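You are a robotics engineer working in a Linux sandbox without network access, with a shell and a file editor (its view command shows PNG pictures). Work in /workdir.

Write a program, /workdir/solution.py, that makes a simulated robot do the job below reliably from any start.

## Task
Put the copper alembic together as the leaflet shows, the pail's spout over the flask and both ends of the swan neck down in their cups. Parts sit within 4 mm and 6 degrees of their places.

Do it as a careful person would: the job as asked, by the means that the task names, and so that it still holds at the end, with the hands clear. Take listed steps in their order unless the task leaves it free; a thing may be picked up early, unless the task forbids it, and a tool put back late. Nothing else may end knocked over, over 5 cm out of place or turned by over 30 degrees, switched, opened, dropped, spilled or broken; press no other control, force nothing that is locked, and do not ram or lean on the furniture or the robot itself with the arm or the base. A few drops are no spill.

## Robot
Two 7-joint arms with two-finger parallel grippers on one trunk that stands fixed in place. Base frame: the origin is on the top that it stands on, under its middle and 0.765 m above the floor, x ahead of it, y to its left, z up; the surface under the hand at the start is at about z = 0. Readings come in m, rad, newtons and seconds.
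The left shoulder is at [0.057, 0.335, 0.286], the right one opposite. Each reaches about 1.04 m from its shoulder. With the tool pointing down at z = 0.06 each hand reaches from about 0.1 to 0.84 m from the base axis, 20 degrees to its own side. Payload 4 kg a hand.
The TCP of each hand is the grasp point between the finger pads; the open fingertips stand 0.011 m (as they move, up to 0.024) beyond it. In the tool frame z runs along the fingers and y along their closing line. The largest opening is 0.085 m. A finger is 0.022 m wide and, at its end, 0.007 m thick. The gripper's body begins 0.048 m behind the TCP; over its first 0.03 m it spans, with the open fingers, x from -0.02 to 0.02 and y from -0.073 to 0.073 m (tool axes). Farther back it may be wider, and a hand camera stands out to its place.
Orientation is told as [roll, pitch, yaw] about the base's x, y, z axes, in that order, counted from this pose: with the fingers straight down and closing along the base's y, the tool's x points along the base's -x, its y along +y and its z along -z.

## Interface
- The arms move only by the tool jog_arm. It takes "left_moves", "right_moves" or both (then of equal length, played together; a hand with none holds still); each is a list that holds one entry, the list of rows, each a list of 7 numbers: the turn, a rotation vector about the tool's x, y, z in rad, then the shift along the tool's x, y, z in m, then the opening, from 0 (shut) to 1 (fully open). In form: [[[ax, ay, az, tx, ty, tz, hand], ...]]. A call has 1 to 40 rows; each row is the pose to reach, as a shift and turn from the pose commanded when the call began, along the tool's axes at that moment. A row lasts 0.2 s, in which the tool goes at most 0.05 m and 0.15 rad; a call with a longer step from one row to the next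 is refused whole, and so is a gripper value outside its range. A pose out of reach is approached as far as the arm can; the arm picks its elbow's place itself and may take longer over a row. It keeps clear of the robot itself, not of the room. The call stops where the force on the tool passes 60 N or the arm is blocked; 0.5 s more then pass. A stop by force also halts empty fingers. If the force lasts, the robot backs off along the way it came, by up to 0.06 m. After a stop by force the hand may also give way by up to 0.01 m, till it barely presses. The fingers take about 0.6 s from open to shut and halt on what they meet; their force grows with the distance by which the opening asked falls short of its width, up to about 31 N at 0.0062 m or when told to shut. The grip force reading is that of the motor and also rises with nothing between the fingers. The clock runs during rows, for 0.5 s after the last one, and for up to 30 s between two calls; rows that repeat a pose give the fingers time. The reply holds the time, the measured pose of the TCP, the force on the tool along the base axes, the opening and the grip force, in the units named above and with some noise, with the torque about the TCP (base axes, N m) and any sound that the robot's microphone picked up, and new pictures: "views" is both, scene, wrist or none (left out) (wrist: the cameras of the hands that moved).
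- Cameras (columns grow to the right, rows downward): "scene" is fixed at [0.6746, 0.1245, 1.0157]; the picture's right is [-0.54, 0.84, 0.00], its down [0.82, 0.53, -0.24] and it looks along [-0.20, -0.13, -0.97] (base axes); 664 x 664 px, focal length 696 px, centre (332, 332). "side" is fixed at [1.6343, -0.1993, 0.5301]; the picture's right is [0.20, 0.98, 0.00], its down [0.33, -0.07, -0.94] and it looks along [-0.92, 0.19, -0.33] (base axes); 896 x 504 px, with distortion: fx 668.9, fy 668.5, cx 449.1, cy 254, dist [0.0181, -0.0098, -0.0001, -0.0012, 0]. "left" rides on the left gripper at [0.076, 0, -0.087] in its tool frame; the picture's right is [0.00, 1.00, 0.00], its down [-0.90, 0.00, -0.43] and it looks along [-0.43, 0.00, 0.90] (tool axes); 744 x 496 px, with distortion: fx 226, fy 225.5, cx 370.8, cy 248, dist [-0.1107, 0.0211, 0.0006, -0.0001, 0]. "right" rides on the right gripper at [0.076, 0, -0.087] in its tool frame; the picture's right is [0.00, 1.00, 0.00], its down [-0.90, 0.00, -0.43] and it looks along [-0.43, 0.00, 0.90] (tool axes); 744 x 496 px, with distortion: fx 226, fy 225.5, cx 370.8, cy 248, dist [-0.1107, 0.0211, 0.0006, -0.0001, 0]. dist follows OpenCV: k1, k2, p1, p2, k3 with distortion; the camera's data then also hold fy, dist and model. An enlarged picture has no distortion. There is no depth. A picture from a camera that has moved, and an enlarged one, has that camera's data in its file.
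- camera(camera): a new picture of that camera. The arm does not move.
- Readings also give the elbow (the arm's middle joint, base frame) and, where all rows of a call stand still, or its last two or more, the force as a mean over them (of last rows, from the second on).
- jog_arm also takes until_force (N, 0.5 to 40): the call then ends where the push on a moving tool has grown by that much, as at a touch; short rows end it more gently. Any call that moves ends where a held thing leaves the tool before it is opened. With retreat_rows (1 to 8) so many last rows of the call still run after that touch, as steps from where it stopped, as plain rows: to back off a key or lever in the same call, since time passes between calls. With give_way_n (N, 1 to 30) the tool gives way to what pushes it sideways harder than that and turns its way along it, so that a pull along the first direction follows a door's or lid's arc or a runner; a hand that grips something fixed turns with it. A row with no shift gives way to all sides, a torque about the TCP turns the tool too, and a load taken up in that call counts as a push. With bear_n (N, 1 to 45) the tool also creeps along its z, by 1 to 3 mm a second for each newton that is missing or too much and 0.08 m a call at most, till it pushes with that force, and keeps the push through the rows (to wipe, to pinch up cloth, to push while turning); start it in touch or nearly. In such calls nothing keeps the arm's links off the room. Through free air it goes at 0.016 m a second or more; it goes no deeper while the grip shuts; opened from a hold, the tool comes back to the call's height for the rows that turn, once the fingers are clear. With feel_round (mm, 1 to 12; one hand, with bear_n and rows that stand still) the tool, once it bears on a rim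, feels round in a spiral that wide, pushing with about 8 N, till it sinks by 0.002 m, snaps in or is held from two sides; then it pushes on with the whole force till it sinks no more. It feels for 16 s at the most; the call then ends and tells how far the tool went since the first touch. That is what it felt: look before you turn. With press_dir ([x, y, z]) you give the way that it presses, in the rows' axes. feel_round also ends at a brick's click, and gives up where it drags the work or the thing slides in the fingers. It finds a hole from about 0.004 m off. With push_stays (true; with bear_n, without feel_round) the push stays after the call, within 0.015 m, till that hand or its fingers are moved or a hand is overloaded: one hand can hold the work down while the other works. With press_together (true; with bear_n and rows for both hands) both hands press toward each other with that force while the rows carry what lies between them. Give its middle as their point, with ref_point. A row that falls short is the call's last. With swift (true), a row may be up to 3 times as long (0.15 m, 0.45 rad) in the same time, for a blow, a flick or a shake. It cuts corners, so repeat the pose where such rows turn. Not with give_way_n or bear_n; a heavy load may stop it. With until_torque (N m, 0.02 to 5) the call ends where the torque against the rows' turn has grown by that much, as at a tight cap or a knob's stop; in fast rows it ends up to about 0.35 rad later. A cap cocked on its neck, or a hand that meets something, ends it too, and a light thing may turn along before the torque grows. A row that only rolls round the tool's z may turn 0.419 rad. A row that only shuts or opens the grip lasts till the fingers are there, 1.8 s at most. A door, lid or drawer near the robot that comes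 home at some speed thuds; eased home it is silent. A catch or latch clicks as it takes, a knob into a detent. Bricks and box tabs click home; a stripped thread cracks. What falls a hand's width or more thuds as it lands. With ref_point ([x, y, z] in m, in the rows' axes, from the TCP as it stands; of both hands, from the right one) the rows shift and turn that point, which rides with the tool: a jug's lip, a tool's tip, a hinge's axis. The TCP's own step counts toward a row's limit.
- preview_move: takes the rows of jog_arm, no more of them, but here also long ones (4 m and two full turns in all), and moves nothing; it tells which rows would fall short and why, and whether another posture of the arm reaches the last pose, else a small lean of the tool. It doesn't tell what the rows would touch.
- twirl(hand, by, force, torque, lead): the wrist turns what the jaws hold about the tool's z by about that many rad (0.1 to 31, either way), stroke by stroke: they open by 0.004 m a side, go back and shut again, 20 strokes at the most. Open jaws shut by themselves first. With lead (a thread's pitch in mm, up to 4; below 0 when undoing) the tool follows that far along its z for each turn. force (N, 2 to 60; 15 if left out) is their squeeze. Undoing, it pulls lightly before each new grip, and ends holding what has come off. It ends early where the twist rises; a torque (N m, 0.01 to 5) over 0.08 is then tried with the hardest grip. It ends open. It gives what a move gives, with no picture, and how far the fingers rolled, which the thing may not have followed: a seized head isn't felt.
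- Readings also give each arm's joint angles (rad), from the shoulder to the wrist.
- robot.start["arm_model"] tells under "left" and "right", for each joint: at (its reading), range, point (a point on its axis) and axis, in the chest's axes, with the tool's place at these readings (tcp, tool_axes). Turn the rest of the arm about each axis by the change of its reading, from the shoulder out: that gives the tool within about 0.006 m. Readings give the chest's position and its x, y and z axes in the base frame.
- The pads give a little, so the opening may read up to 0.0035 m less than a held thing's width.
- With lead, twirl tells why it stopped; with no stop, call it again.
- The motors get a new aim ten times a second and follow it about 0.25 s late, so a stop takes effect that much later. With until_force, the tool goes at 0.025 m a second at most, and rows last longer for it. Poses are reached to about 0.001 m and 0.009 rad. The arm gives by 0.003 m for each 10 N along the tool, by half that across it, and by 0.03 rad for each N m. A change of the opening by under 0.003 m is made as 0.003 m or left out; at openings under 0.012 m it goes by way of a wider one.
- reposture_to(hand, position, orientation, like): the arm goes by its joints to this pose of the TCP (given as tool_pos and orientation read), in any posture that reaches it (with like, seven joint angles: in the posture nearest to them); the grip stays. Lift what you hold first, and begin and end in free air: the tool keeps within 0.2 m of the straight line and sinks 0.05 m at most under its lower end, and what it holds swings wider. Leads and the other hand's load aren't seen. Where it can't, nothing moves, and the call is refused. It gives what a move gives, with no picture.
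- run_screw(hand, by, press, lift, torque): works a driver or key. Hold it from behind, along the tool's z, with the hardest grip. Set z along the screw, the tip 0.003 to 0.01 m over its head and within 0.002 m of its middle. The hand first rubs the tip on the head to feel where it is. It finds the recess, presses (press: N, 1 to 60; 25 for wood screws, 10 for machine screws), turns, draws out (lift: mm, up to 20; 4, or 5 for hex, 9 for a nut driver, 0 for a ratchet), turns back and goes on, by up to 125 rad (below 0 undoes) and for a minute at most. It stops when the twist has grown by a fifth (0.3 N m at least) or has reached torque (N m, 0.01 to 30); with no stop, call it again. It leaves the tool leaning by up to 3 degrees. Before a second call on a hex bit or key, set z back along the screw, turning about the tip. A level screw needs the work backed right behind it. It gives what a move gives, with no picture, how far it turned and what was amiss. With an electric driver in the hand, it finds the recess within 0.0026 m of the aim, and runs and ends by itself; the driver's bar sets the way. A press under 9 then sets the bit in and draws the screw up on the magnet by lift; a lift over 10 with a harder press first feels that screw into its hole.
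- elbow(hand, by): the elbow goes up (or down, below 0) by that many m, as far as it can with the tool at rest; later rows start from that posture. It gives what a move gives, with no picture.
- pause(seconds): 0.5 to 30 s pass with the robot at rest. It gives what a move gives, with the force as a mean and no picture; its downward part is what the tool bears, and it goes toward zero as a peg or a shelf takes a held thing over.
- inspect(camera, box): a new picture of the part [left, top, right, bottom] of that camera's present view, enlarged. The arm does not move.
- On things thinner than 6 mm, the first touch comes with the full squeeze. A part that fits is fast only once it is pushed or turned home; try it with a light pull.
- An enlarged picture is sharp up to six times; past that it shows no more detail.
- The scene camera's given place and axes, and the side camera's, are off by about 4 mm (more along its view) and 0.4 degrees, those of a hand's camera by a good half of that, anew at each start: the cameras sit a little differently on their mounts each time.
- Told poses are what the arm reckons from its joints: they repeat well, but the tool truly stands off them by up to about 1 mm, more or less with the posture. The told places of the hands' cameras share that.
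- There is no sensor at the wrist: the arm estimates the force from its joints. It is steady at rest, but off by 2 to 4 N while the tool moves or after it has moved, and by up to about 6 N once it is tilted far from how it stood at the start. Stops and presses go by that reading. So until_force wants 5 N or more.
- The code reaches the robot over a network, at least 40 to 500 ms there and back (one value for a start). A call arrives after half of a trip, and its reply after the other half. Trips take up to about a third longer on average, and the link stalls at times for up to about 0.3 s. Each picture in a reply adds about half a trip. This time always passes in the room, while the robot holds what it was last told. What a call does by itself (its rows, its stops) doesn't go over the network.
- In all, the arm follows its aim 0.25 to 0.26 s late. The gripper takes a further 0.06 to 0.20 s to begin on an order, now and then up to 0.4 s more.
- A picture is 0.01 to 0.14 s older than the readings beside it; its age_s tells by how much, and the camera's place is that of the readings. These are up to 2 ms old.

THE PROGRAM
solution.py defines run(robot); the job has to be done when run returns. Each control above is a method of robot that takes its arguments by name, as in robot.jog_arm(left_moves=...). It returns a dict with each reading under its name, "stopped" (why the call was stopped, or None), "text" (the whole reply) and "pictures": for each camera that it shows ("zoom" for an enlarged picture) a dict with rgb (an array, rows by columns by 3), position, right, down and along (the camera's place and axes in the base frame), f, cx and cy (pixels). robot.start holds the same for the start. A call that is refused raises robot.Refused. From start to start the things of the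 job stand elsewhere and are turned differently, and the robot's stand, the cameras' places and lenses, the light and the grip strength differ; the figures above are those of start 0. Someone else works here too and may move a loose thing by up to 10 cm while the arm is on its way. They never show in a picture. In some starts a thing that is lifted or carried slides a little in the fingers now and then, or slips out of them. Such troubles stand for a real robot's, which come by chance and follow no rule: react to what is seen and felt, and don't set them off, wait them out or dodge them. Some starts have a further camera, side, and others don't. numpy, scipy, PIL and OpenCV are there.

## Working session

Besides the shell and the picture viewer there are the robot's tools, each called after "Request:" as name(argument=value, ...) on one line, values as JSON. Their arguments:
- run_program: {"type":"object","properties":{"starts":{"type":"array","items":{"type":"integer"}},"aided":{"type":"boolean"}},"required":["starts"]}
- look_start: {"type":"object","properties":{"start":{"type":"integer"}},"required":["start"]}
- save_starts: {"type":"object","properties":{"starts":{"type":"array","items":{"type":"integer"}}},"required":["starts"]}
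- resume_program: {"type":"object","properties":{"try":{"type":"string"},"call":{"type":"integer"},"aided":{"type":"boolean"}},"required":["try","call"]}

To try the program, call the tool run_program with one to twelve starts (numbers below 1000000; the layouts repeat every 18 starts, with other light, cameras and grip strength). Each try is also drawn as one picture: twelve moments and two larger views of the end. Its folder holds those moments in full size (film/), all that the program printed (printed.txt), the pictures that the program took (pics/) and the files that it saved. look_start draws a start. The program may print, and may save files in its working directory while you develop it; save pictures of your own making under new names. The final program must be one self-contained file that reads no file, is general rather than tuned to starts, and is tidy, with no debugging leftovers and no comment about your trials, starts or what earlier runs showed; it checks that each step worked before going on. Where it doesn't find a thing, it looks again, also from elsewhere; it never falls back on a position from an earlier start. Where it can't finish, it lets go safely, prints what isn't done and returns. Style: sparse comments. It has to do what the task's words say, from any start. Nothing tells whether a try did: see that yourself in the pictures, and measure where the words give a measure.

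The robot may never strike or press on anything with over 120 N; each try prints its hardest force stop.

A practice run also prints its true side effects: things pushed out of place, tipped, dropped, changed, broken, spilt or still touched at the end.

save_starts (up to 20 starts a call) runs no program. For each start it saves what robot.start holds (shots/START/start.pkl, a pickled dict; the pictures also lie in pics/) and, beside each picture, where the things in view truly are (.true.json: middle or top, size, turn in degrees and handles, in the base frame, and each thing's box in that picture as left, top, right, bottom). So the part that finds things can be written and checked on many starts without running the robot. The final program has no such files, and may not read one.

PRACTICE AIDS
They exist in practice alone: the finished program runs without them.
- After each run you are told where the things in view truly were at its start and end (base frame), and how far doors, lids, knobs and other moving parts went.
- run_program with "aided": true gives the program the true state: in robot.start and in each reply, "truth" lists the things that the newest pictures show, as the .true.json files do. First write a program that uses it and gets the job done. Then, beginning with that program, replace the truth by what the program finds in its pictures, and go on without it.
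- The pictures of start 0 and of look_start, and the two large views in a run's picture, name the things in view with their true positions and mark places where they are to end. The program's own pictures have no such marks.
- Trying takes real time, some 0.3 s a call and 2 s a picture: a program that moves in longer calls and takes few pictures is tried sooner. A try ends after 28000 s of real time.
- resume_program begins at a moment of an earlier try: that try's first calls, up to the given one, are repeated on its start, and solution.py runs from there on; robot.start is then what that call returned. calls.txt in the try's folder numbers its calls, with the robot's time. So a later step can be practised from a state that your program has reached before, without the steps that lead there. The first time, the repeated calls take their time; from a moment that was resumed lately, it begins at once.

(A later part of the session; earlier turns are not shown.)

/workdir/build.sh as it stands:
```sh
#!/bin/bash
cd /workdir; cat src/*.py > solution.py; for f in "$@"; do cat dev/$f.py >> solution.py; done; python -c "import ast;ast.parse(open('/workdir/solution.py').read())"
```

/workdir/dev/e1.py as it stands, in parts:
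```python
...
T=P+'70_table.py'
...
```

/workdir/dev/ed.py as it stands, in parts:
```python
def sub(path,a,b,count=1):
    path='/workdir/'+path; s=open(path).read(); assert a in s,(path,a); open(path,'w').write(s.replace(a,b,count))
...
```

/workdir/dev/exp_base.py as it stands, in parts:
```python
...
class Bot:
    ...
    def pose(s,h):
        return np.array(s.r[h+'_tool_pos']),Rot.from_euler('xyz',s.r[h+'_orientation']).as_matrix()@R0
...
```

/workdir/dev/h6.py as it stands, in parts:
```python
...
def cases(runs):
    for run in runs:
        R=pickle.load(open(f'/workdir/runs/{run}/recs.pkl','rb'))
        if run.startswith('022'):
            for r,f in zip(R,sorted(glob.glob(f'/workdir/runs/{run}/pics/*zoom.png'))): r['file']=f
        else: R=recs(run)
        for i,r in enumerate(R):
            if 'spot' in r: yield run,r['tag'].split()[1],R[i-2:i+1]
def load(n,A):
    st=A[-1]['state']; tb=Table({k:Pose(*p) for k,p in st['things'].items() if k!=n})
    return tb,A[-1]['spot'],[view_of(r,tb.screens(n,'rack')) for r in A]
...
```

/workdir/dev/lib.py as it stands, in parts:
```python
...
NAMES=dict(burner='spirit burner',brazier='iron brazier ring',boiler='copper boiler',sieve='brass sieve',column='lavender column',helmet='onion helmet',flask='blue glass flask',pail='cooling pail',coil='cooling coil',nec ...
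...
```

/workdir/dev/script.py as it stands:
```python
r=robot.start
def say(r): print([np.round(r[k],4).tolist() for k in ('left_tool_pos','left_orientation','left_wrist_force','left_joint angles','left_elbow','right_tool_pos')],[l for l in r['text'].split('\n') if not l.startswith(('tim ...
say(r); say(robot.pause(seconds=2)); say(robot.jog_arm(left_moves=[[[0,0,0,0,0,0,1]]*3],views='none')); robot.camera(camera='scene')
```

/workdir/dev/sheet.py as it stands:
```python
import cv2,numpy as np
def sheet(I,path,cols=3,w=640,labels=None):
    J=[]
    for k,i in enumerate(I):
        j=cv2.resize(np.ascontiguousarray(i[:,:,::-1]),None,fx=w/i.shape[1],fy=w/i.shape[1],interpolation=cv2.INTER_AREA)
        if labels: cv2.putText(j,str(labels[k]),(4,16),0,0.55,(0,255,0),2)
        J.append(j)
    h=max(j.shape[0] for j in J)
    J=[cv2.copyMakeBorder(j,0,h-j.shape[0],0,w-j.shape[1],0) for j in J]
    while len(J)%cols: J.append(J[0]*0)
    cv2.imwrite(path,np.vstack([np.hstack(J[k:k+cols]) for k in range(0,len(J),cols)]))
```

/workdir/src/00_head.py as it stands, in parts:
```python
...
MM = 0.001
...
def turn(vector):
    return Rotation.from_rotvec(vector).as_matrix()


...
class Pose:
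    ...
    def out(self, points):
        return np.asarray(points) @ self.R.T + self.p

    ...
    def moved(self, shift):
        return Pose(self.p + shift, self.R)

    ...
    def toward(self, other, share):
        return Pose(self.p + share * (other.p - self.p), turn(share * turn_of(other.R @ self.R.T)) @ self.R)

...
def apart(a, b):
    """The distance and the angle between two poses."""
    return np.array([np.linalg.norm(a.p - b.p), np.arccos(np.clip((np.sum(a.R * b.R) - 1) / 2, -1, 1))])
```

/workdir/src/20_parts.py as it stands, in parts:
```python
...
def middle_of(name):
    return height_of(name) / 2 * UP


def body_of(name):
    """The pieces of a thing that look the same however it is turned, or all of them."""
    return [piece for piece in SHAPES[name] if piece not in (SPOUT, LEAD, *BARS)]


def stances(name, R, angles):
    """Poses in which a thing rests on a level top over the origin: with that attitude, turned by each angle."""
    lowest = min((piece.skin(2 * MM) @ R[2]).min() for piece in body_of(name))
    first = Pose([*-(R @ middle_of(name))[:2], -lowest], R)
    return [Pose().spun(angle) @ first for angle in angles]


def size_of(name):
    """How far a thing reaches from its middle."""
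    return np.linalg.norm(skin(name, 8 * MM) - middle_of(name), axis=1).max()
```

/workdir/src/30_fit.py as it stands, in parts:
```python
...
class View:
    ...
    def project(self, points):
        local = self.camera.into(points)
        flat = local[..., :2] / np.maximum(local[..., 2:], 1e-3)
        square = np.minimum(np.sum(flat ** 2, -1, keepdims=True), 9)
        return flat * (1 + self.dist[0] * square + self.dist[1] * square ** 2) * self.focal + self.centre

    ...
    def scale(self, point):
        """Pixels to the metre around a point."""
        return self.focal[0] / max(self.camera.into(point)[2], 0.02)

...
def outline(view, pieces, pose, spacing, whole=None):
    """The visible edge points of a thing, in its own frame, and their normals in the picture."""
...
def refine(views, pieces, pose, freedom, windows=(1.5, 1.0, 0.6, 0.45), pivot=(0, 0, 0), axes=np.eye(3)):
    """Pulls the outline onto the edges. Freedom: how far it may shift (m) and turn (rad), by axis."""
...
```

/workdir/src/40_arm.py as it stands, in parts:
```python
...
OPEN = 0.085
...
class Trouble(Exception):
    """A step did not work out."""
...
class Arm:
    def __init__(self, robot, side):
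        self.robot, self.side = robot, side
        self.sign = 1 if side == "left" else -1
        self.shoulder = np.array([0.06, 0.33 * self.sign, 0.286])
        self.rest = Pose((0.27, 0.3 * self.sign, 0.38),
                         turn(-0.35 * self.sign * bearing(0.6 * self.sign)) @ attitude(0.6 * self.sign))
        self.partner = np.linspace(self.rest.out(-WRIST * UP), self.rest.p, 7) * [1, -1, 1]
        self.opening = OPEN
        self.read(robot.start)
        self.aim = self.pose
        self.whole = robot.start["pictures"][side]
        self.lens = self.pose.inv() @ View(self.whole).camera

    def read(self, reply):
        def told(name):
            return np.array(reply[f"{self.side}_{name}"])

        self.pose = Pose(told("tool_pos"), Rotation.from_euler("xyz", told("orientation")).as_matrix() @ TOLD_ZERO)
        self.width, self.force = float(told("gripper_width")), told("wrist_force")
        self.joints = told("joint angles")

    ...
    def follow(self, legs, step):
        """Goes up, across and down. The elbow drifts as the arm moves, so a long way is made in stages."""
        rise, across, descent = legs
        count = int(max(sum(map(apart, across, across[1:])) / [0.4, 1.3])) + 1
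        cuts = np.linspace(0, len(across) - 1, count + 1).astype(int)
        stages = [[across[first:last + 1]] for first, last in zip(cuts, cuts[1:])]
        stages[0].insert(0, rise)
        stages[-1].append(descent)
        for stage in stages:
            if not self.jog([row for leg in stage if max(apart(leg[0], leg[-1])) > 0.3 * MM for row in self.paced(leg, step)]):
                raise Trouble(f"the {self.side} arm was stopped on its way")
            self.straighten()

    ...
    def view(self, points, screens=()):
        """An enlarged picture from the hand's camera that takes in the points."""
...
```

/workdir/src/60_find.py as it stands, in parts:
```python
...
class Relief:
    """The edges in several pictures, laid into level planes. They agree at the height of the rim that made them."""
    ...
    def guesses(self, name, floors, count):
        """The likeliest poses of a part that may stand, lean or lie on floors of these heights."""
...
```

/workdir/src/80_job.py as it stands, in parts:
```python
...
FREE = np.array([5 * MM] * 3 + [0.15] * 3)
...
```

```bash
cd /workdir && ./build.sh && cat dev/h6.py && cat dev/lib.py && cat dev/tail.py 2>/dev/null || ls . dev
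```

```text
from lib import *
import time
def cases(runs):
    for run in runs:
        R=pickle.load(open(f'/workdir/runs/{run}/recs.pkl','rb'))
        if run.startswith('022'):
            for r,f in zip(R,sorted(glob.glob(f'/workdir/runs/{run}/pics/*zoom.png'))): r['file']=f
        else: R=recs(run)
        for i,r in enumerate(R):
            if 'spot' in r: yield run,r['tag'].split()[1],R[i-2:i+1]
def load(n,A):
    st=A[-1]['state']; tb=Table({k:Pose(*p) for k,p in st['things'].items() if k!=n})
    return tb,A[-1]['spot'],[view_of(r,tb.screens(n,'rack')) for r in A]
if __name__=='__main__':
  k=0; only=sys.argv[2].split(',')
  for run,n,A in cases(sys.argv[3:]):
    if only!=['all'] and n+run[-2:] not in only: continue
    tb,g,V=load(n,A); T=A[-1]['truth'][NAMES[n]]; off=np.linalg.norm((g-T['centre'])[:2])
    k+=1
    if sys.argv[1]!='x' and k%2!=int(sys.argv[1]): continue
    t=time.time(); f=tb.fit(n,g,V); m=f.pose.out(middle_of(n)+[0.0153*(n=='pail'),0,0]); e=(m-T['centre'])*1e3; lean=np.degrees(f.pose.lean)
    bad=np.abs(e).max()>3.5 or abs(lean-T['tilt'])>5
    print(('BAD ' if off<0.06 else 'false ')*int(bad)+n+run[-2:],'e%.2f'%f.evidence,*([np.round(e),'lean %.0f/%d'%(lean,T['tilt'])] if bad else []),'%.0fs'%(time.time()-t),end='; ',flush=True)
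import sys,glob,pickle,json; sys.path.insert(0,'/workdir/dev')
exec(''.join(open(f).read() for f in sorted(glob.glob('/workdir/src/*.py'))))
from sheet import sheet
np.set_printoptions(precision=2,suppress=True,linewidth=200)
NAMES=dict(burner='spirit burner',brazier='iron brazier ring',boiler='copper boiler',sieve='brass sieve',column='lavender column',helmet='onion helmet',flask='blue glass flask',pail='cooling pail',coil='cooling coil',neck='swan neck',stand='alembic stand',leaflet='alembic leaflet')
def true_pose(T,n):
    t=T[NAMES[n]]; c=np.array(t['centre']); c[2]=t['foot_top_z'][0]; a=np.radians(t['yaw'])
    if n=='pail': c-=0.016*bearing(a)
    return Pose(c,turn(UP*a))
def tcp_of(r,h): return Pose(r[h+'_tool_pos'],Rotation.from_euler('xyz',r[h+'_orientation']).as_matrix()@np.diag([-1.,1,-1]))
def draw(view,pieces,pose,im=None,k=1,col=(0,255,0),sp=1.5):
    if im is None: im=cv2.resize(view.rgb,None,fx=k,fy=k,interpolation=cv2.INTER_CUBIC)
    P,N,_=outline(view,pieces,pose,sp*MM)
    for u in (view.project(pose.out(P))+0.5)*k-0.5: cv2.circle(im,tuple(np.round(u*8).astype(int)),6,col,-1,cv2.LINE_AA,3)
    return im
def crop(view,pieces,pose,im,k=1,m=15):
    P,N,_=outline(view,pieces,pose,2*MM); U=view.project(pose.out(P))*k
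    if not len(U): return im
    c=(U.min(0)+U.max(0))/2; h=(U.max(0)-U.min(0)).max()/2+m
    return cv2.getRectSubPix(im,(int(2*h),int(2*h)),tuple(c.astype(float)))
def recs(run):
    R=pickle.load(open(f'/workdir/runs/{run}/recs.pkl','rb'))
    F=[f for f in sorted(glob.glob(f'/workdir/runs/{run}/pics/*.png'),key=lambda f:int(f.split('/')[-1].split('_')[0])) if not f.split('/')[-1].startswith('000')]
    assert len(F)==len(R),(len(F),len(R))
    for r,f in zip(R,F): r['file']=f
    return R
def pic_of(r):
    p=dict(r['pic']); p['rgb']=cv2.imread(r['file'])[:,:,::-1].copy(); return p
def view_of(r,screens=()):
    p=pic_of(r)
    if r['cam'] in('left','right'):
        t=tcp_of(r['r'],r['cam']); return View(p,t@Pose(*r['state']['lens'][r['cam']]),[(fingers(r['r'][r['cam']+'_gripper_width']),t),*screens])
    return View(p,None,screens)


# ================= development only
import pickle, time as _time, traceback
np.set_printoptions(precision=1,suppress=True,linewidth=250)
NAMES=dict(burner='spirit burner',brazier='iron brazier ring',boiler='copper boiler',sieve='brass sieve',column='lavender column',helmet='onion helmet',flask='blue glass flask',pail='cooling pail',coil='cooling coil',neck='swan neck',stand='alembic stand',leaflet='alembic leaflet')
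LOG=open('log.txt','w'); TRUTH={}; RECS=[]; TAG=['']; NOW=[0.0]; CALLS=[0]; LAST={}; JUST=[None]
def log(*a): print(f'[{CALLS[0]} {NOW[0]:.0f}s]',*a,file=LOG,flush=True)
def true_pose(n):
    if NAMES.get(n) not in TRUTH: return None
    t=TRUTH[NAMES[n]]; c=np.array(t['centre']); c[2]=t['foot_top_z'][0]; a=np.radians(t['yaw'])
    if n=='pail': c-=0.016*bearing(a)
    return Pose(c,turn(UP*a))
class Spy:
    def __init__(s,robot): s.robot=robot; s.start=robot.start; s.Refused=robot.Refused; s.note(robot.start,'start',{})
    def note(s,r,name,kw):
        NOW[0]=r.get('time',NOW[0])
        if 'left_tool_pos' in r: LAST.update({k:v for k,v in r.items() if k not in('pictures','truth','arm_model')})
        for t in r.get('truth') or []:
            if t['name'] not in NAMES.values() and not t['name'].startswith('flower'): continue
            o=TRUTH.get(t['name'])
            if o and (np.abs(np.subtract(o['centre'],t['centre'])).max()>0.0025 or abs(o['tilt']-t['tilt'])>1) and not (JOB[0] and JOB[0].carried and NAMES[JOB[0].carried.name]==t['name']) and not (t['name']==JUST[0] and not JUST.__setitem__(0,None)): log('   MOVED',t['name'],o['centre'],o['yaw'],'->',t['centre'],t['yaw'],t['tilt'])
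            TRUTH[t['name']]=t
        if r.get('stopped') or 'reach' in r['text'] or 'sound' in r['text'] or 'thud' in r['text']: log('   !!',name,r.get('stopped'),[l[:160] for l in r['text'].split('\n') if not l.startswith(('time','left_','right_','chest','stopped','left joints','right joints'))],'at',r.get('left_tool_pos') if 'left_moves' in kw else r.get('right_tool_pos'),'rows',len((kw.get('left_moves') or kw.get('right_moves') or [[]])[0]))
        if name!='start':
            for c,p in (r.get('pictures') or {}).items():
                q=dict(p); q['rgb']=None; q['kind']=c
                RECS.append(dict(cam=kw.get('camera'),tag=TAG[0],call=CALLS[0],pic=q,r=dict(LAST),truth=dict(TRUTH),state=STATE()))
    def __getattr__(s,name):
        def call(**kw):
            CALLS[0]+=1
            t=_time.time()
            try: r=getattr(s.robot,name)(**kw); SPENT[name]=SPENT.get(name,0)+_time.time()-t
            except s.Refused as e: log('   REFUSED',name,str(e)[:200]); raise
            s.note(r,name,kw); return r
        return call
JOB=[None]; SPENT={}
def STATE():
    j=JOB[0]
    return j and dict(things={n:(p.p,p.R) for n,p in j.table.things.items()},lens={a.side:(a.lens.p,a.lens.R) for a in j.arms},flowers=j.table.flowers,held=j.carried and (j.carried.name,j.carried.held.p.copy(),j.carried.held.R.copy()))
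def hook(cls,name,after,tag=None):
    f=getattr(cls,name,None)
    if f is None: return
    def g(self,*a,**k):
        if tag: old=TAG[0]; TAG[0]=tag(self,*a)
        t=_time.process_time(); before=after(self,None,a,None) if getattr(after,'pre',0) else None
        try: r=f(self,*a,**k)
        except Trouble as e:
            if not getattr(e,'told',0): e.told=1; log('TROUBLE in',name,':',e)
            raise
        finally:
            if tag: TAG[0]=old
        after(self,r,a,before if getattr(after,'pre',0) else _time.process_time()-t); return r
    setattr(cls,name,g)
def vs(n,pose):
    t=true_pose(n)
    return '' if t is None else f'vs truth {(pose.p-t.p)*1e3} yaw {np.degrees(wrap(pose.yaw-t.yaw)):.0f}'
def fs(f): return f'e{f.evidence:.2f} s{f.seen:.2f}'
def d_plan(j,p,a,t):
    if JOB[0].table is not j: return
    if p is None: return log('PLAN',a[1],'none cpu %.1f'%t)
    tool=p.tool(j.things[p.name]); put=p.tool((p.spot or j.seat(p.name))@p.stance); tl=lambda x:np.degrees(np.arcsin(x.R[2,0]))
    log('PLAN' if not p.spot else 'SHIFT',p.name,p.arm.side,np.round(tool.p*1e3),'w%.0f head %.0f->%.0f tilt %.0f->%.0f %s cpu %.1f'%(p.width*1e3,np.degrees(tool.yaw),np.degrees(put.yaw),tl(tool),tl(put),'cost' if j.things[p.name].lean<0.1 else 'FALLEN',t),*([np.round(p.spot.p*1e3),'lean %.0f'%np.degrees(p.stance.lean)] if p.spot else []))
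def d_hand(j,f,a,b):
    if b is None: return a[0].held
    g=a[0].pinch; h=a[0].held; d=(h.out(g)-b.out(g))*1e3; r=np.degrees(turn_of(h.R@b.R.T))
    log('  hand',f and fs(f),'shift',d,'turn',r,'w %.1f'%(a[0].arm.width*1e3),'SLID' if max(np.abs(d).max()/1.5,np.abs(r).max())>1 else '')
d_hand.pre=1
def d_bel(j,f,a,b):
    if b is None: log('  see',TAG[0],':',a[0],fs(a[1]),'shift',(a[1].pose.p-j.table.things[a[0]].p)*1e3,vs(a[0],a[1].pose)); return 1
d_bel.pre=1
FITS=[]
_refine=refine
def refine(*a,**k):
    f=_refine(*a,**k); FITS[:]=[f,a[0]]; return f
def d_seat(j,r,a,t):
    f=FITS[0]; log('  sits',a[0],r,fs(f),'off',(f.pose.p-j.table.seat(a[0]).p)*1e3,'lean %.1f'%np.degrees(f.pose.lean),vs(a[0],f.pose),TRUTH.get(NAMES[a[0]],{}).get('foot_top_z'))
def d_str(arm,r,a,b):
    if b is None: return arm.joints.copy()
    if np.abs(b-arm.joints).max()>0.05: log('  straighten',arm.side,np.round(b,2).tolist(),'->',np.round(arm.joints,2).tolist())
d_str.pre=1
LEADS=[]
_leads=Table.leads
def leads(self,*a):
    r=_leads(self,*a); LEADS.extend(r); return r
Table.leads=leads
def d_search(tb,r,a,t):
    out=[]
    for n in a[0]:
        L=sorted([l for l in LEADS if l.name==n and 'merit' in l.__dict__],key=lambda l:-l.merit)
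        mine=[l for l in L if tb.things.get(n) is l.pose]; tp=true_pose(n)
        l=(mine or L or [None])[0]
        if l is None: out.append(n+' NOLEAD'); continue
        e=0 if tp is None else np.linalg.norm(l.pose.p-tp.p)*1e3
        out.append(f'{n[:4]} {l.merit*100:.0f}'+('' if mine else ' MISS')+(f' E{e:.0f}' if e>3 else ''))
    LEADS.clear()
    if out: log('SEARCH',a[2],'|'.join(out),'cpu %.0f'%t)
nop=lambda *a:None
hook(Table,'advance',d_plan); hook(Table,'search',d_search); hook(Table,'detour',lambda j,r,a,t:(log('DETOUR'),d_plan(j,r,a,t)))
hook(Job,'believe',d_bel); hook(Job,'in_hand',d_hand); hook(Job,'sits',d_seat,lambda j,n,*a:'sits '+n)
hook(Job,'take',nop,lambda j,p:'take '+p.name); hook(Job,'put',nop,lambda j,p:'put '+p.name)
hook(Job,'look_down',nop,lambda j,n,*a:'examine '+n); hook(Job,'find_parts',nop,lambda j,*a:'survey'); hook(Job,'find_furniture',nop,lambda j,*a:'furniture'); hook(Job,'audit',nop,lambda j:'audit')
hook(Job,'free_hands',nop,lambda j:'free'); hook(Job,'mount',nop); hook(Job,'look',lambda j,r,a,t:t>1 and log('  look cpu %.1f'%t))
def d_fit(tb,f,a,t):
    n=a[0]; T=TRUTH.get(NAMES[n]); m=f.pose.out(middle_of(n)+[0.0153*(n=='pail'),0,0])
    log('STUDY',n,'e%.2f'%f.evidence,'at',np.round(m*1e3),'lean %.0f'%np.degrees(f.pose.lean),'guess off %.0f'%(np.linalg.norm((a[1]-m)[:2])*1e3),*(['| truth err',np.round((m-T['centre'])*1e3),'tilt',T['tilt']] if T else []),'cpu %.0f'%t)
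    RECS[-1]['spot']=a[1]
hook(Table,'fit',d_fit); hook(Job,'study',nop,lambda j,n,*a:'study '+n[0]); hook(Job,'set_down',nop,lambda j,p:'down '+p.name)
_jog=Arm.jog
def jog(arm,poses,**k):
    r=_jog(arm,poses,**k)
    if not r and not k: log('   jog short',arm.side,apart(arm.pose,poses[-1])*[1e3,57.3],'joints',np.round(arm.joints,2).tolist(),'goal',np.round(poses[-1].p*1e3),'rows',len(poses))
    return r
Arm.jog=jog
def d_rel(j,r,a,b):
    if b is None: JUST[0]=NAMES[a[0].name]; return 1
d_rel.pre=1
hook(Job,'release',d_rel)
hook(Arm,'calibrate',lambda arm,f,a,t:log('calib',arm.side,fs(f),f.pose.p*1e3,turn_of(f.pose.R)*1e3),lambda arm:'calib')
hook(Arm,'straighten',d_str)
_go=Arm.go
def go(arm,*goals,**k):
    lag=(arm.pose.p-arm.aim.p)*1e3; r=_go(arm,*goals,**k)
    if 'until_force' in k: log('  guarded',r,'err',(arm.pose.p-goals[-1].p)*1e3,'F',arm.force,'lag',lag)
    return r
Arm.go=go
_run=run
def run(robot):
    init=Job.__init__
    def new(self,r): init(self,r); JOB[0]=self
    Job.__init__=new; t=_time.time()
    try: _run(Spy(robot))
    except Exception: log(traceback.format_exc()[-900:]); print('EXC',traceback.format_exc()[-300:])
    log('END real %.0f'%(_time.time()-t),JOB[0].table.seated,{k:round(v) for k,v in SPENT.items()},'cpu %.0f'%_time.process_time())
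    pickle.dump(RECS,open('recs.pkl','wb'))
```

Request:
run_program(starts=[65,66], aided=false)

```text
start 65: the program ran to its end; ended at 940 s after 423 calls; force stops 0; side effects: none; picture: runs/026_start65/film.png
truly, at the start (base frame, m): alembic stand middle [0.472, 0.052, 0.049], turned 135.0 degrees; spirit burner middle [0.703, 0.141, 0.02], turned -158.0 degrees; onion helmet middle [0.652, -0.051, 0.042], turned 134.0 degrees; iron brazier ring middle [0.868, 0.015, 0.037], turned 153.0 degrees; lavender column middle [0.713, -0.138, 0.038], turned 134.0 degrees; copper boiler middle [0.795, -0.065, 0.052], turned 134.0 degrees; swan neck middle [0.31, 0.247, 0.075], turned 134.0 degrees; brass sieve middle [0.638, 0.07, 0.015], turned 102.0 degrees; cooling coil middle [0.369, 0.274, 0.061], turned 87.0 degrees; cooling pail middle [0.428, 0.394, 0.046], turned 75.0 degrees; blue glass flask middle [0.27, 0.382, 0.036], turned -98.0 degrees; alembic leaflet middle [0.323, -0.094, 0.133], turned 141.0 degrees; alembic part tray middle [0.379, 0.355, 0.043], turned 134.0 degrees; flower bunch middle [0.606, -0.35, 0.254], turned 45.0 degrees; flower jug middle [0.633, -0.352, 0.101], turned -5.0 degrees
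truly, at the end (base frame, m): alembic stand middle [0.472, 0.052, 0.049], turned 135.0 degrees; spirit burner middle [0.521, 0.005, 0.038], turned -161.0 degrees; onion helmet middle [0.522, 0.004, 0.229], turned 134.0 degrees; iron brazier ring middle [0.521, 0.004, 0.047], turned 75.0 degrees; lavender column middle [0.522, 0.004, 0.175], turned 149.0 degrees; copper boiler middle [0.521, 0.004, 0.111], turned -166.0 degrees; swan neck middle [0.482, 0.043, 0.251], turned 135.0 degrees; brass sieve middle [0.521, 0.003, 0.148], turned 105.0 degrees; cooling coil middle [0.441, 0.083, 0.147], turned 138.0 degrees; cooling pail middle [0.429, 0.094, 0.13], turned 136.0 degrees; blue glass flask middle [0.399, 0.123, 0.046], turned -38.0 degrees; flower bunch middle [0.606, -0.35, 0.254], turned 45.0 degrees; alembic leaflet middle [0.323, -0.094, 0.133], turned 141.0 degrees; alembic part tray middle [0.379, 0.355, 0.043], turned 134.0 degrees
Setback: the left arm was stopped on its way.
Setback: the left arm was stopped on its way.
The alembic is put together.

start 66: the program ran to its end; ended at 875 s after 404 calls; force stops 0; side effects: none; picture: runs/026_start66/film.png
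truly, at the start (base frame, m): alembic stand middle [0.473, 0.058, 0.049], turned 133.0 degrees; spirit burner middle [0.84, 0.019, 0.028], turned -102.0 degrees; onion helmet middle [0.648, -0.061, 0.042], turned 134.0 degrees; iron brazier ring middle [0.674, 0.14, 0.029], turned -69.0 degrees; lavender column middle [0.708, -0.149, 0.038], turned 134.0 degrees; copper boiler middle [0.79, -0.077, 0.052], turned 134.0 degrees; swan neck middle [0.31, 0.247, 0.075], turned 134.0 degrees; brass sieve middle [0.753, 0.06, 0.023], turned -2.0 degrees; cooling coil middle [0.458, 0.333, 0.061], turned -51.0 degrees; cooling pail middle [0.406, 0.475, 0.046], turned 138.0 degrees; blue glass flask middle [0.342, 0.305, 0.036], turned 96.0 degrees; alembic leaflet middle [0.291, -0.113, 0.133], turned 125.0 degrees; flower bunch middle [0.606, -0.35, 0.254], turned 45.0 degrees; alembic part tray middle [0.379, 0.355, 0.043], turned 134.0 degrees; flower jug middle [0.633, -0.352, 0.101], turned -5.0 degrees; alembic part tray middle [0.765, -0.046, 0.007], turned 134.0 degrees
truly, at the end (base frame, m): alembic stand middle [0.473, 0.058, 0.049], turned 133.0 degrees; spirit burner middle [0.52, 0.008, 0.038], turned -45.0 degrees; onion helmet middle [0.521, 0.008, 0.229], turned 147.0 degrees; iron brazier ring middle [0.52, 0.008, 0.047], turned -49.0 degrees; lavender column middle [0.521, 0.008, 0.175], turned -179.0 degrees; copper boiler middle [0.52, 0.008, 0.111], turned 177.0 degrees; swan neck middle [0.481, 0.047, 0.251], turned 134.0 degrees; brass sieve middle [0.52, 0.007, 0.148], turned -9.0 degrees; cooling coil middle [0.442, 0.088, 0.147], turned 134.0 degrees; cooling pail middle [0.432, 0.101, 0.13], turned 134.0 degrees; blue glass flask middle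 [0.402, 0.133, 0.046], turned 28.0 degrees; flower bunch middle [0.606, -0.35, 0.254], turned 45.0 degrees; alembic leaflet middle [0.291, -0.113, 0.133], turned 125.0 degrees; alembic part tray middle [0.379, 0.355, 0.043], turned 134.0 degrees
truly, parts that move: giftbox right front ear turns from 90 (shut) to 0 (open) degrees: 0 at the start, 0 to 0 on the way, 0 at the end; giftbox right inner wall turns from 90 (shut) to 0 (open) degrees: 0 at the start, 0 to 0 on the way, 0 at the end
Setback: the left arm was stopped on its way.
The alembic is put together.
```

```bash
cd /workdir && ls runs/026_start66 && head -c 1500 runs/026_start66/calls.txt && cat runs/026_start66/printed.txt; cat dev/resume.py; cat build.sh
```

```text
calls.txt
film
film.png
pics
printed.txt
solution.py
1 1.0 s jog_arm
2 3.6 s jog_arm
3 7.3 s jog_arm
4 12.0 s jog_arm
5 19.3 s reposture_to
6 19.4 s inspect
7 21.5 s jog_arm
8 25.1 s jog_arm
9 28.9 s jog_arm
10 31.7 s jog_arm
11 34.0 s reposture_to
12 34.1 s inspect
13 37.8 s jog_arm
14 39.6 s reposture_to
15 41.5 s reposture_to
16 41.6 s camera
17 44.7 s jog_arm
18 46.7 s reposture_to
19 48.5 s reposture_to
20 51.5 s jog_arm
21 53.1 s reposture_to
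22 54.6 s reposture_to
23 57.8 s jog_arm
24 59.8 s reposture_to
25 60.0 s camera
26 64.4 s jog_arm
27 64.5 s camera
28 67.3 s jog_arm
29 69.1 s reposture_to
30 69.2 s camera
31 71.8 s jog_arm
32 73.6 s reposture_to
33 73.7 s camera
34 76.3 s jog_arm
35 76.5 s camera
36 79.0 s jog_arm
37 79.2 s camera
38 96.4 s jog_arm
39 96.5 s camera
40 99.2 s jog_arm
41 99.3 s camera
42 101.7 s jog_arm
43 103.6 s reposture_to
44 103.8 s camera
45 106.4 s jog_arm
46 106.5 s camera
47 108.9 s jog_arm
48 109.0 s camera
49 115.2 s jog_arm
50 118.1 s jog_arm
51 118.2 s inspect
52 122.4 s jog_arm
53 124.0 s reposture_to
54 125.4 s reposture_to
55 125.5 s inspect
56 128.3 s jog_arm
57 128.5 s inspect
58 131.1 s jog_arm
59 131.2 s inspect
60 134.0 s jog_arm
61 134.2 s inspect
62 136.8 s jog_arm
63 138.7 s reposture_to
64 138.8 s inspect
65 158.9 s jog_arm
66 159.0 s inspect
67 161.6 s jog_arm
68 163.7 s reposture_to
69 163.8 s inspect
70 166.3 s jog_arm
71 166.4 s inspect
72 169.0 s jog_arm
73 169.2 s inspect
74 171.6 s jog_arm
75 171.9 s inspect
76 180.8 s jog_arm
77 186.0 s jog_arm
78 187.9 s reposture_tSetback: the left arm was stopped on its way.
The alembic is put together.

# ---- experiment: go on from a moment of an earlier try
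def restore(robot, source, call):
    for side in ('left','right'): robot.start['pictures'][side]=robot.camera(camera=side)['pictures'][side]
    spy=Spy(robot); job=JOB[0]=Job(spy)
    rec=[r for r in pickle.load(open(f'/workdir/runs/{source}/recs.pkl','rb')) if r['call']<=call][-1]; st=rec['state']
    for k,t in rec['truth'].items(): TRUTH.setdefault(k,t)
    job.table.things={n:Pose(*p) for n,p in st['things'].items()}; job.table.flowers=st['flowers']
    for arm in job.arms:
        arm.lens=Pose(*st['lens'][arm.side]); arm.unwind=arm.calibrate=lambda:None
    for n in PARTS:
        if n in job.table.things and PARTS[n].base in (*job.table.seated,'stand') and apart(job.table.seat(n),job.table.things[n])[0]<0.004:
            job.table.seated.add(n); job.table.placed.add(n)
    log('RESTORED',job.table.seated)
    return job
def run(robot):
    try: exec(open('/workdir/dev/script.py').read(),globals(),dict(robot=robot))
    except Exception: log(traceback.format_exc()[-900:]); print('EXC',traceback.format_exc()[-400:])
    pickle.dump(RECS,open('recs.pkl','wb'))
#!/bin/bash
cd /workdir; cat src/*.py > solution.py; for f in "$@"; do cat dev/$f.py >> solution.py; done; python -c "import ast;ast.parse(open('/workdir/solution.py').read())"
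```

```bash
cd /workdir && ./build.sh tail && diff <(cat dev/src_019/40_arm.py) src/40_arm.py
```

```text
117c117
<             chunk = poses[first:first + 40]
---
>             start, chunk = self.aim, poses[first:first + 40]
119c119
<                     for step in (self.aim.inv() @ pose for pose in chunk)]
---
>                     for step in (start.inv() @ pose for pose in chunk)]
122,123c122,126
<             self.aim = chunk[-1]
<             if reply["stopped"] or "out of reach" in reply["text"] or max(apart(self.pose, self.aim) / [5 * MM, 0.05]) > 1:
---
>             self.aim, way = chunk[-1], chunk[-1].p - start.p
>             halted = reply["stopped"] or "out of reach" in reply["text"]
>             if "on the row's line" in str(halted):
>                 self.aim = start.toward(self.aim, (self.pose.p - start.p) @ way / (way @ way))
>             elif halted:
124a128
>             if halted or max(apart(self.pose, self.aim) / [8 * MM, 0.05]) > 1:
165c169,170
<         """Brings the elbow back up, where the plans expect it; in small steps, so that the tool hardly strays."""
---
>         """Brings the elbow back up, where the plans expect it, in steps so small that the tool hardly strays.
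>         This also clears what error the relative moves have gathered."""
167,168c172,175
<         drift = np.abs(posture[0] - self.joints).max() if posture else 0
<         for left in range(int(drift / step) + (drift > 0.35), 0, -1):
---
>         if posture is None:
>             return
>         drift = np.abs(posture[0] - self.joints).max()
>         for left in range(int(drift / step) + (drift > 0.35 or apart(self.pose, goal)[0] > 1.6 * MM), 0, -1):
175d181
<             self.aim = self.pose
```

Request:
run_program(starts=[65], aided=true)

```text
start 65: the program ran to its end; ended at 862 s after 388 calls; force stops 0; side effects: none; picture: runs/027_start65/film.png
truly, at the start (base frame, m): alembic stand middle [0.472, 0.052, 0.049], turned 135.0 degrees; spirit burner middle [0.703, 0.141, 0.02], turned -158.0 degrees; onion helmet middle [0.652, -0.051, 0.042], turned 134.0 degrees; iron brazier ring middle [0.868, 0.015, 0.037], turned 153.0 degrees; lavender column middle [0.713, -0.138, 0.038], turned 134.0 degrees; copper boiler middle [0.795, -0.065, 0.052], turned 134.0 degrees; swan neck middle [0.31, 0.247, 0.075], turned 134.0 degrees; brass sieve middle [0.638, 0.07, 0.015], turned 102.0 degrees; cooling coil middle [0.369, 0.274, 0.061], turned 87.0 degrees; cooling pail middle [0.428, 0.394, 0.046], turned 75.0 degrees; blue glass flask middle [0.27, 0.382, 0.036], turned -98.0 degrees; alembic leaflet middle [0.323, -0.094, 0.133], turned 141.0 degrees; alembic part tray middle [0.379, 0.355, 0.043], turned 134.0 degrees; flower bunch middle [0.606, -0.35, 0.254], turned 45.0 degrees; flower jug middle [0.633, -0.352, 0.101], turned -5.0 degrees
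truly, at the end (base frame, m): alembic stand middle [0.472, 0.052, 0.049], turned 135.0 degrees; spirit burner middle [0.521, 0.005, 0.038], turned -158.0 degrees; onion helmet middle [0.521, 0.003, 0.229], turned 135.0 degrees; iron brazier ring middle [0.521, 0.004, 0.047], turned 75.0 degrees; lavender column middle [0.521, 0.003, 0.175], turned 120.0 degrees; copper boiler middle [0.521, 0.004, 0.111], turned -166.0 degrees; swan neck middle [0.482, 0.042, 0.251], turned 135.0 degrees; brass sieve middle [0.52, 0.004, 0.148], turned 103.0 degrees; cooling coil middle [0.442, 0.082, 0.147], turned 143.0 degrees; cooling pail middle [0.43, 0.094, 0.13], turned 136.0 degrees; blue glass flask middle [0.399, 0.124, 0.046], turned -38.0 degrees; flower bunch middle [0.606, -0.35, 0.254], turned 45.0 degrees; alembic leaflet middle [0.323, -0.094, 0.133], turned 141.0 degrees; alembic part tray middle [0.379, 0.355, 0.043], turned 134.0 degrees
Setback: the left arm was stopped on its way.
The alembic is put together.
```

```bash
cd /workdir && ./build.sh && grep -n -B8 -A4 "jog short" runs/027_start65/log.txt | cut -c1-330; grep -o "lag \[.*" runs/027_start65/log.txt | tr '\n' ' '
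```

```text
67-[175 399s]   guarded True err [-0.4  0.4  2.2] F [ 0.4 -0.2  4.3] lag [-0.3 -0.2 -0. ]
68-[179 404s]   sits sieve True e1.43 s0.80 off [-0.6  0.6  0.4] lean 0.1 vs truth [-0.3 -0.2  0.4] yaw -103 [0.133, 0.162]
69-[179 404s] PLAN column left [ 709. -132.   63.] w57 head -60->-45 tilt 30->30 cost cpu 0.2
70-[182 412s]   straighten left [0.32, 1.12, -0.59, 0.85, 0.36, 0.8, 0.38] -> [0.52, 1.04, 0.0, 0.86, -0.36, 0.8, 0.73]
71-[183 412s]   see take column : column e1.58 s1.00 shift [-0.3  0.1 -0. ] vs truth [-0.4 -0.5 -0. ] yaw -134
72-[185 417s]   guarded True err [ 0.1 -0.  -0. ] F [1.  2.1 0.5] lag [ 0.3 -0.4  0.2]
73-[186 417s]   see take column : column e1.65 s1.00 shift [ 0.1  0.1 -0. ] vs truth [-0.3 -0.3 -0. ] yaw -134
74-[188 421s]    !! jog_arm stopped in row 7 (left hand): the held thing left the tool; the commanded pose is now the measured one [] at [0.7, -0.1241, 0.1015] rows 30
75:[188 421s]    jog short left [338.6  14.5] joints [0.51, 1.03, -0.02, 0.97, -0.36, 0.71, 0.74] goal [470.  86. 235.] rows 30
76-[188 421s] TROUBLE in put : the left arm was stopped on its way
77-[196 439s]   straighten left [1.84, 0.52, 1.17, 2.1, -0.23, 0.3, -0.52] -> [1.0, 0.32, 0.0, 2.06, 1.04, 0.56, -1.73]
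78-[197 439s]   sits sieve True e1.34 s0.78 off [0.  1.2 0.5] lean 1.1 vs truth [0.4 0.4 0.5] yaw -103 [0.133, 0.162]
79-[200 447s]   straighten left [0.66, -0.4, 0.35, 2.1, 0.18, 1.24, -0.29] -> [0.08, -0.35, 0.02, 2.1, 0.0, 1.22, 0.01]
lag [-0.2 -0.3  0. ] lag [ 0.3 -0.  -0.3] lag [-0.  -0.1 -0.3] lag [-0.1 -0.1  0.4] lag [ 0.4 -0.  -0.1] lag [-0.7  0.1 -0.4] lag [-0.2 -0.2 -0.3] lag [-0.3 -0.2 -0. ] lag [ 0.3 -0.4  0.2] lag [-0.4 -0.2 -0.2] lag [-0.1  0.1 -0.1] lag [0.3 0.4 0.1] lag [ 0.5 -0.1  0.5] lag [ 0.   0.4 -0.2] lag [-0.5  0.3 -0.4] lag [-0.3  0.4 -0.2] lag [-0.1 -0.   0.2] lag [-0.2  0.1 -0.1] lag [ 0.4  0.4 -0.2] lag [ 0.1 -0.1  0.2] lag [-0.4 -0.2  0.2] 
```

```bash
cd /workdir && cat dev/ed.py && python - <<'E'
import sys; sys.path.insert(0,'dev')
from ed import *
sub('40_arm.py','''            halted = reply["stopped"] or "out of reach" in reply["text"]
            if "on the row's line" in str(halted):
                self.aim = start.toward(self.aim, (self.pose.p - start.p) @ way / (way @ way))
            elif halted:
                self.aim = self.pose
            if halted or max(apart(self.pose, self.aim) / [8 * MM, 0.05]) > 1:
''','''            self.halt = reply["stopped"] or ("out of reach" if "out of reach" in reply["text"] else "")
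            if "on the row's line" in self.halt:
                self.aim = start.toward(self.aim, (self.pose.p - start.p) @ way / (way @ way))
            elif self.halt:
                self.aim = self.pose
            if self.halt or max(apart(self.pose, self.aim) / [8 * MM, 0.05]) > 1:
''')
sub('40_arm.py','''        self.opening = OPEN
        self.read(robot.start)''','''        self.opening, self.halt = OPEN, ""
        self.read(robot.start)''')
sub('40_arm.py','''raise Trouble(f"the {self.side} arm was stopped on its way")''','''raise Trouble(f"the {self.side} arm did not arrive ({self.halt or 'it fell short'})")''')
E
cd dev && (OMP_NUM_THREADS=1 timeout 550 python h6.py x column56,brazier61,column61,pail62,neck62 022_start56 023_start61 023_start62)
```

```text
def sub(path,a,b,count=1):
    path='/workdir/'+path; s=open(path).read(); assert a in s,(path,a); open(path,'w').write(s.replace(a,b,count))
def between(path,a,b,new):
    path='/workdir/'+path; s=open(path).read(); i=s.index(a); j=s.index(b,i); open(path,'w').write(s[:i]+new+s[j:])
BAD column56 e0.57 [-8.  6. 11.] lean 118/90 5s; BAD brazier61 e0.81 [-1. -0. -5.] lean 176/4 7s; BAD column61 e0.47 [-14.  20.  16.] lean 106/91 6s; BAD pail62 e0.00 [ 17. -12.  -3.] lean 91/90 7s; BAD neck62 e0.50 [-6. -4. 11.] lean 72/89 12s; Traceback (most recent call last):
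  File "<stdin>", line 3, in <module>
  File "/workdir/dev/ed.py", line 2, in sub
    path='/workdir/'+path; s=open(path).read(); assert a in s,(path,a); open(path,'w').write(s.replace(a,b,count))
                             ~~~~^^^^^^
FileNotFoundError: [Errno 2] No such file or directory: '/workdir/40_arm.py'
```

```bash
cd /workdir && python - <<'E'
import sys; sys.path.insert(0,'dev')
from ed import *
sub('src/40_arm.py','''            halted = reply["stopped"] or "out of reach" in reply["text"]
            if "on the row's line" in str(halted):
                self.aim = start.toward(self.aim, (self.pose.p - start.p) @ way / (way @ way))
            elif halted:
                self.aim = self.pose
            if halted or max(apart(self.pose, self.aim) / [8 * MM, 0.05]) > 1:
''','''            self.halt = reply["stopped"] or ("out of reach" if "out of reach" in reply["text"] else "")
            if "on the row's line" in self.halt:
                self.aim = start.toward(self.aim, (self.pose.p - start.p) @ way / (way @ way))
            elif self.halt:
                self.aim = self.pose
            if self.halt or max(apart(self.pose, self.aim) / [8 * MM, 0.05]) > 1:
''')
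sub('src/40_arm.py','''        self.opening = OPEN
        self.read(robot.start)''','''        self.opening, self.halt = OPEN, ""
        self.read(robot.start)''')
sub('src/40_arm.py','''raise Trouble(f"the {self.side} arm was stopped on its way")''','''raise Trouble(f"the {self.side} arm did not arrive ({self.halt or 'it fell short'})")''')
E
cat > dev/h7.py <<'E'
from h6 import *
only=sys.argv[1].split(',')
for run,n,A in cases(sys.argv[2:]):
    if n+run[-2:] not in only: continue
    tb,g,V=load(n,A); T=A[-1]['truth'][NAMES[n]]
    print(n,run,'spot',np.round(g*1e3),{k:T[k] for k in T if k not in('name','box')})
    reach=size_of(n)+0.03; rel=Relief(V,g[:2]-reach,g[:2]+reach,2*MM)
    G=rel.guesses(n,(0,8*MM,18*MM),4); k=0
    for i,p in enumerate(G):
        m=p.out(middle_of(n)+[0.0153*(n=='pail'),0,0]); e=(m-T['centre'])*1e3
        if np.linalg.norm(e[:2])<(22 if n=='pail' else 8) and abs(np.degrees(p.lean)-T['tilt'])<16 and k<6:
            k+=1
            q=refine(V,body_of(n),p,FREE,(5,3,2,1),middle_of(n)); e2=(q.pose.out(middle_of(n))-T['centre'])*1e3
            print('  ',i,'of',len(G),np.round(e),'lean %.0f az %.0f'%(np.degrees(p.lean),np.degrees(np.arctan2(p.R[1,2],p.R[0,2]))),'->e%.2f'%q.evidence,np.round(e2),'lean %.0f'%np.degrees(q.pose.lean))
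E
cd dev && OMP_NUM_THREADS=1 timeout 550 python h7.py column56,brazier61,column61,pail62,neck62 022_start56 023_start61 023_start62
```

```text
column 022_start56 spot [ 547. -295.   29.] {'centre': [0.547, -0.295, 0.029], 'size': [0.057, 0.057, 0.06], 'yaw': 147.0, 'tilt': 90, 'foot_top_z': [-0.005, 0.062]}
   1 of 156 [-6.  4.  8.] lean 90 az 54 ->e0.53 [-4.  3.  4.] lean 91
   6 of 156 [-6.  2.  0.] lean 90 az 138 ->e0.33 [-5.  2.  0.] lean 91
   10 of 156 [ 2. -4. 25.] lean 105 az -40 ->e0.31 [ 2. -3. 24.] lean 108
   14 of 156 [-2.  4. 18.] lean 90 az 66 ->e0.41 [-3.  3. 12.] lean 92
brazier 023_start61 spot [735. -42.  20.] {'centre': [0.74, -0.021, 0.04], 'size': [0.076, 0.076, 0.058], 'yaw': 140.0, 'tilt': 4, 'foot_top_z': [0.008, 0.072]}
   0 of 156 [-1.  3. -3.] lean 0 az 0 ->e0.60 [-1.  1. -1.] lean 2
   4 of 156 [-3. -1.  6.] lean 15 az -10 ->e0.42 [-3. -1.  4.] lean 11
   5 of 156 [ 1. -1.  7.] lean 0 az 0 ->e0.45 [ 1. -1.  5.] lean 1
   8 of 156 [-1.  3. -2.] lean 15 az -50 ->e0.56 [-2.  1. -2.] lean 10
   9 of 156 [  1.   3. -11.] lean 0 az 0 ->e0.51 [ 1.  2. -9.] lean 1
   10 of 156 [ 3. -1. 16.] lean 15 az -170 ->e0.41 [ 3. -1. 16.] lean 14
column 023_start61 spot [637. 106.  20.] {'centre': [0.652, 0.093, 0.028], 'size': [0.057, 0.057, 0.06], 'yaw': -60.0, 'tilt': 91, 'foot_top_z': [-0.012, 0.068]}
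   20 of 156 [-1.  8. 26.] lean 105 az 121 ->e0.38 [-3.  7. 27.] lean 103
   36 of 156 [-5. -2. 19.] lean 90 az -150 ->e0.32 [-5. -3. 18.] lean 87
pail 023_start62 spot [582. 207.  20.] {'centre': [0.577, 0.202, 0.022], 'size': [0.09, 0.058, 0.075], 'yaw': 145.0, 'tilt': 90, 'foot_top_z': [-0.024, 0.068]}
   4 of 156 [ 2.  6. 16.] lean 90 az 52 ->e0.72 [11. -7.  9.] lean 91
   6 of 156 [-5.  5. 35.] lean 105 az 51 ->e0.31 [ 6. -5. 30.] lean 103
   8 of 156 [-2.  1. 15.] lean 75 az 59 ->e0.36 [10. -6. 15.] lean 76
   10 of 156 [-10.  18.  26.] lean 90 az 45 ->e0.30 [-0.  7. 27.] lean 92
neck 023_start62 spot [461. 174.  20.] {'centre': [0.462, 0.173, 0.017], 'size': [0.128, 0.016, 0.125], 'yaw': 136.0, 'tilt': 89, 'foot_top_z': [0.007, 0.027]}
   0 of 180 [-0. -1. -1.] lean 90 az 48 ->e0.78 [-1. -0.  0.] lean 90
   1 of 180 [-6. -3.  9.] lean 90 az 48 ->e0.68 [-3. -1.  5.] lean 91
   2 of 180 [ 4.  3. -9.] lean 90 az 42 ->e0.55 [ 3.  3. -9.] lean 85
   6 of 180 [-2. -1.  4.] lean 75 az 48 ->e0.59 [-3.  0.  2.] lean 79
   7 of 180 [-6. -5. 12.] lean 75 az 54 ->e0.47 [-6. -4. 11.] lean 73
   32 of 180 [ 6. -5. 12.] lean 75 az 90 ->e0.44 [ 6. -4. 10.] lean 76
```

```bash
cd /workdir && cat > dev/h8.py <<'E'
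from h6 import *
def grain(view,blur):
    colours=cv2.GaussianBlur(np.sqrt(view.rgb.astype(np.float32)+20)*22,(0,0),blur/2)
    dx,dy=(cv2.Scharr(colours,-1,*order,scale=blur/32) for order in ((1,0),(0,1)))
    xx,yy,xy=(np.einsum("ijk,ijk->ij",a,b) for a,b in ((dx,dx),(dy,dy),(dx,dy)))
    return cv2.GaussianBlur(np.dstack([xx-yy,2*xy])/(xx+yy+SOFT)[...,None],(0,0),blur*SM)
SOFT=float(sys.argv[1]); SM=float(sys.argv[2]); POW=0
def scan(views,name,middle,reach):
    line=np.arange(-reach,reach,2.5*MM); shifts=np.stack(np.meshgrid(line,line,[0,8*MM,18*MM]),-1).reshape(-1,3)
    shifts=shifts[np.linalg.norm(shifts[:,:2],axis=1)<reach]
    maps=[grain(v,1.2*MM*v.scale(middle)) for v in views]; found=[]; body=body_of(name)
    for lean in np.radians(range(-105,106,15) if name=='neck' else range(0,181,15)):
        swing=size_of(name)*(1 if name=='neck' else np.sin(lean))
        for st in stances(name,turn([lean,0,0]),np.linspace(0,2*np.pi,int(2*np.pi*swing/(9*MM))+1,False)):
            pose=st.moved(middle*[1,1,0]); score=0; n=0
            for v,m in zip(views,maps):
                P,N,_=outline(v,body,pose,5*MM)
                if len(P)<3: continue
                px=v.project(pose.out(P)+shifts[:,None]).astype(np.float32)
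                d=(N@[1,1j])**2
                score=score+cv2.remap(m,px,None,cv2.INTER_LINEAR).reshape(len(shifts),-1)@np.c_[d.real,d.imag].ravel().astype(np.float32); n+=len(P)
            if n: k=np.argmax(score); found.append((score[k]/n,n,pose.moved(shifts[k])))
    return found
only=sys.argv[3].split(','); k=0
for run,n,A in cases(sys.argv[5:]):
    if only!=['all'] and n+run[-2:] not in only: continue
    tb,g,V=load(n,A); T=A[-1]['truth'][NAMES[n]]
    if np.linalg.norm((g-T['centre'])[:2])>0.06: continue
    k+=1
    if sys.argv[4]!='x' and k%2!=int(sys.argv[4]): continue
    t=time.time(); F=scan(V,n,g,0.6*(size_of(n)+0.03)); t=time.time()-t; out=[]
    for POW in (0,0.5):
        F.sort(key=lambda f:-f[0]*f[1]**POW)
        ok=[i for i,(s,c,p) in enumerate(F) if np.linalg.norm(p.out(middle_of(n))-T['centre'])<(20 if n=='pail' else 7)*MM and abs(np.degrees(p.lean)-T['tilt'])<16]
        out.append(str(ok[0]) if ok else '-')
    print(n+run[-2:],'/'.join(out),'%.0fs'%t,end='; ',flush=True)
E
cd dev && export OMP_NUM_THREADS=1; C=column56,brazier61,column61,pail62,neck62; (timeout 550 python h8.py 120 0.7 $C 0 022_start56 023_start61 023_start62 > /tmp/a.txt & timeout 550 python h8.py 120 0.7 $C 1 022_start56 023_start61 023_start62 >/tmp/b.txt; wait); cat /tmp/a.txt /tmp/b.txt
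```

```text
brazier61 0/0 34s; pail62 0/0 43s; column56 0/0 18s; column61 0/0 17s; neck62 140/64 180s; 
```

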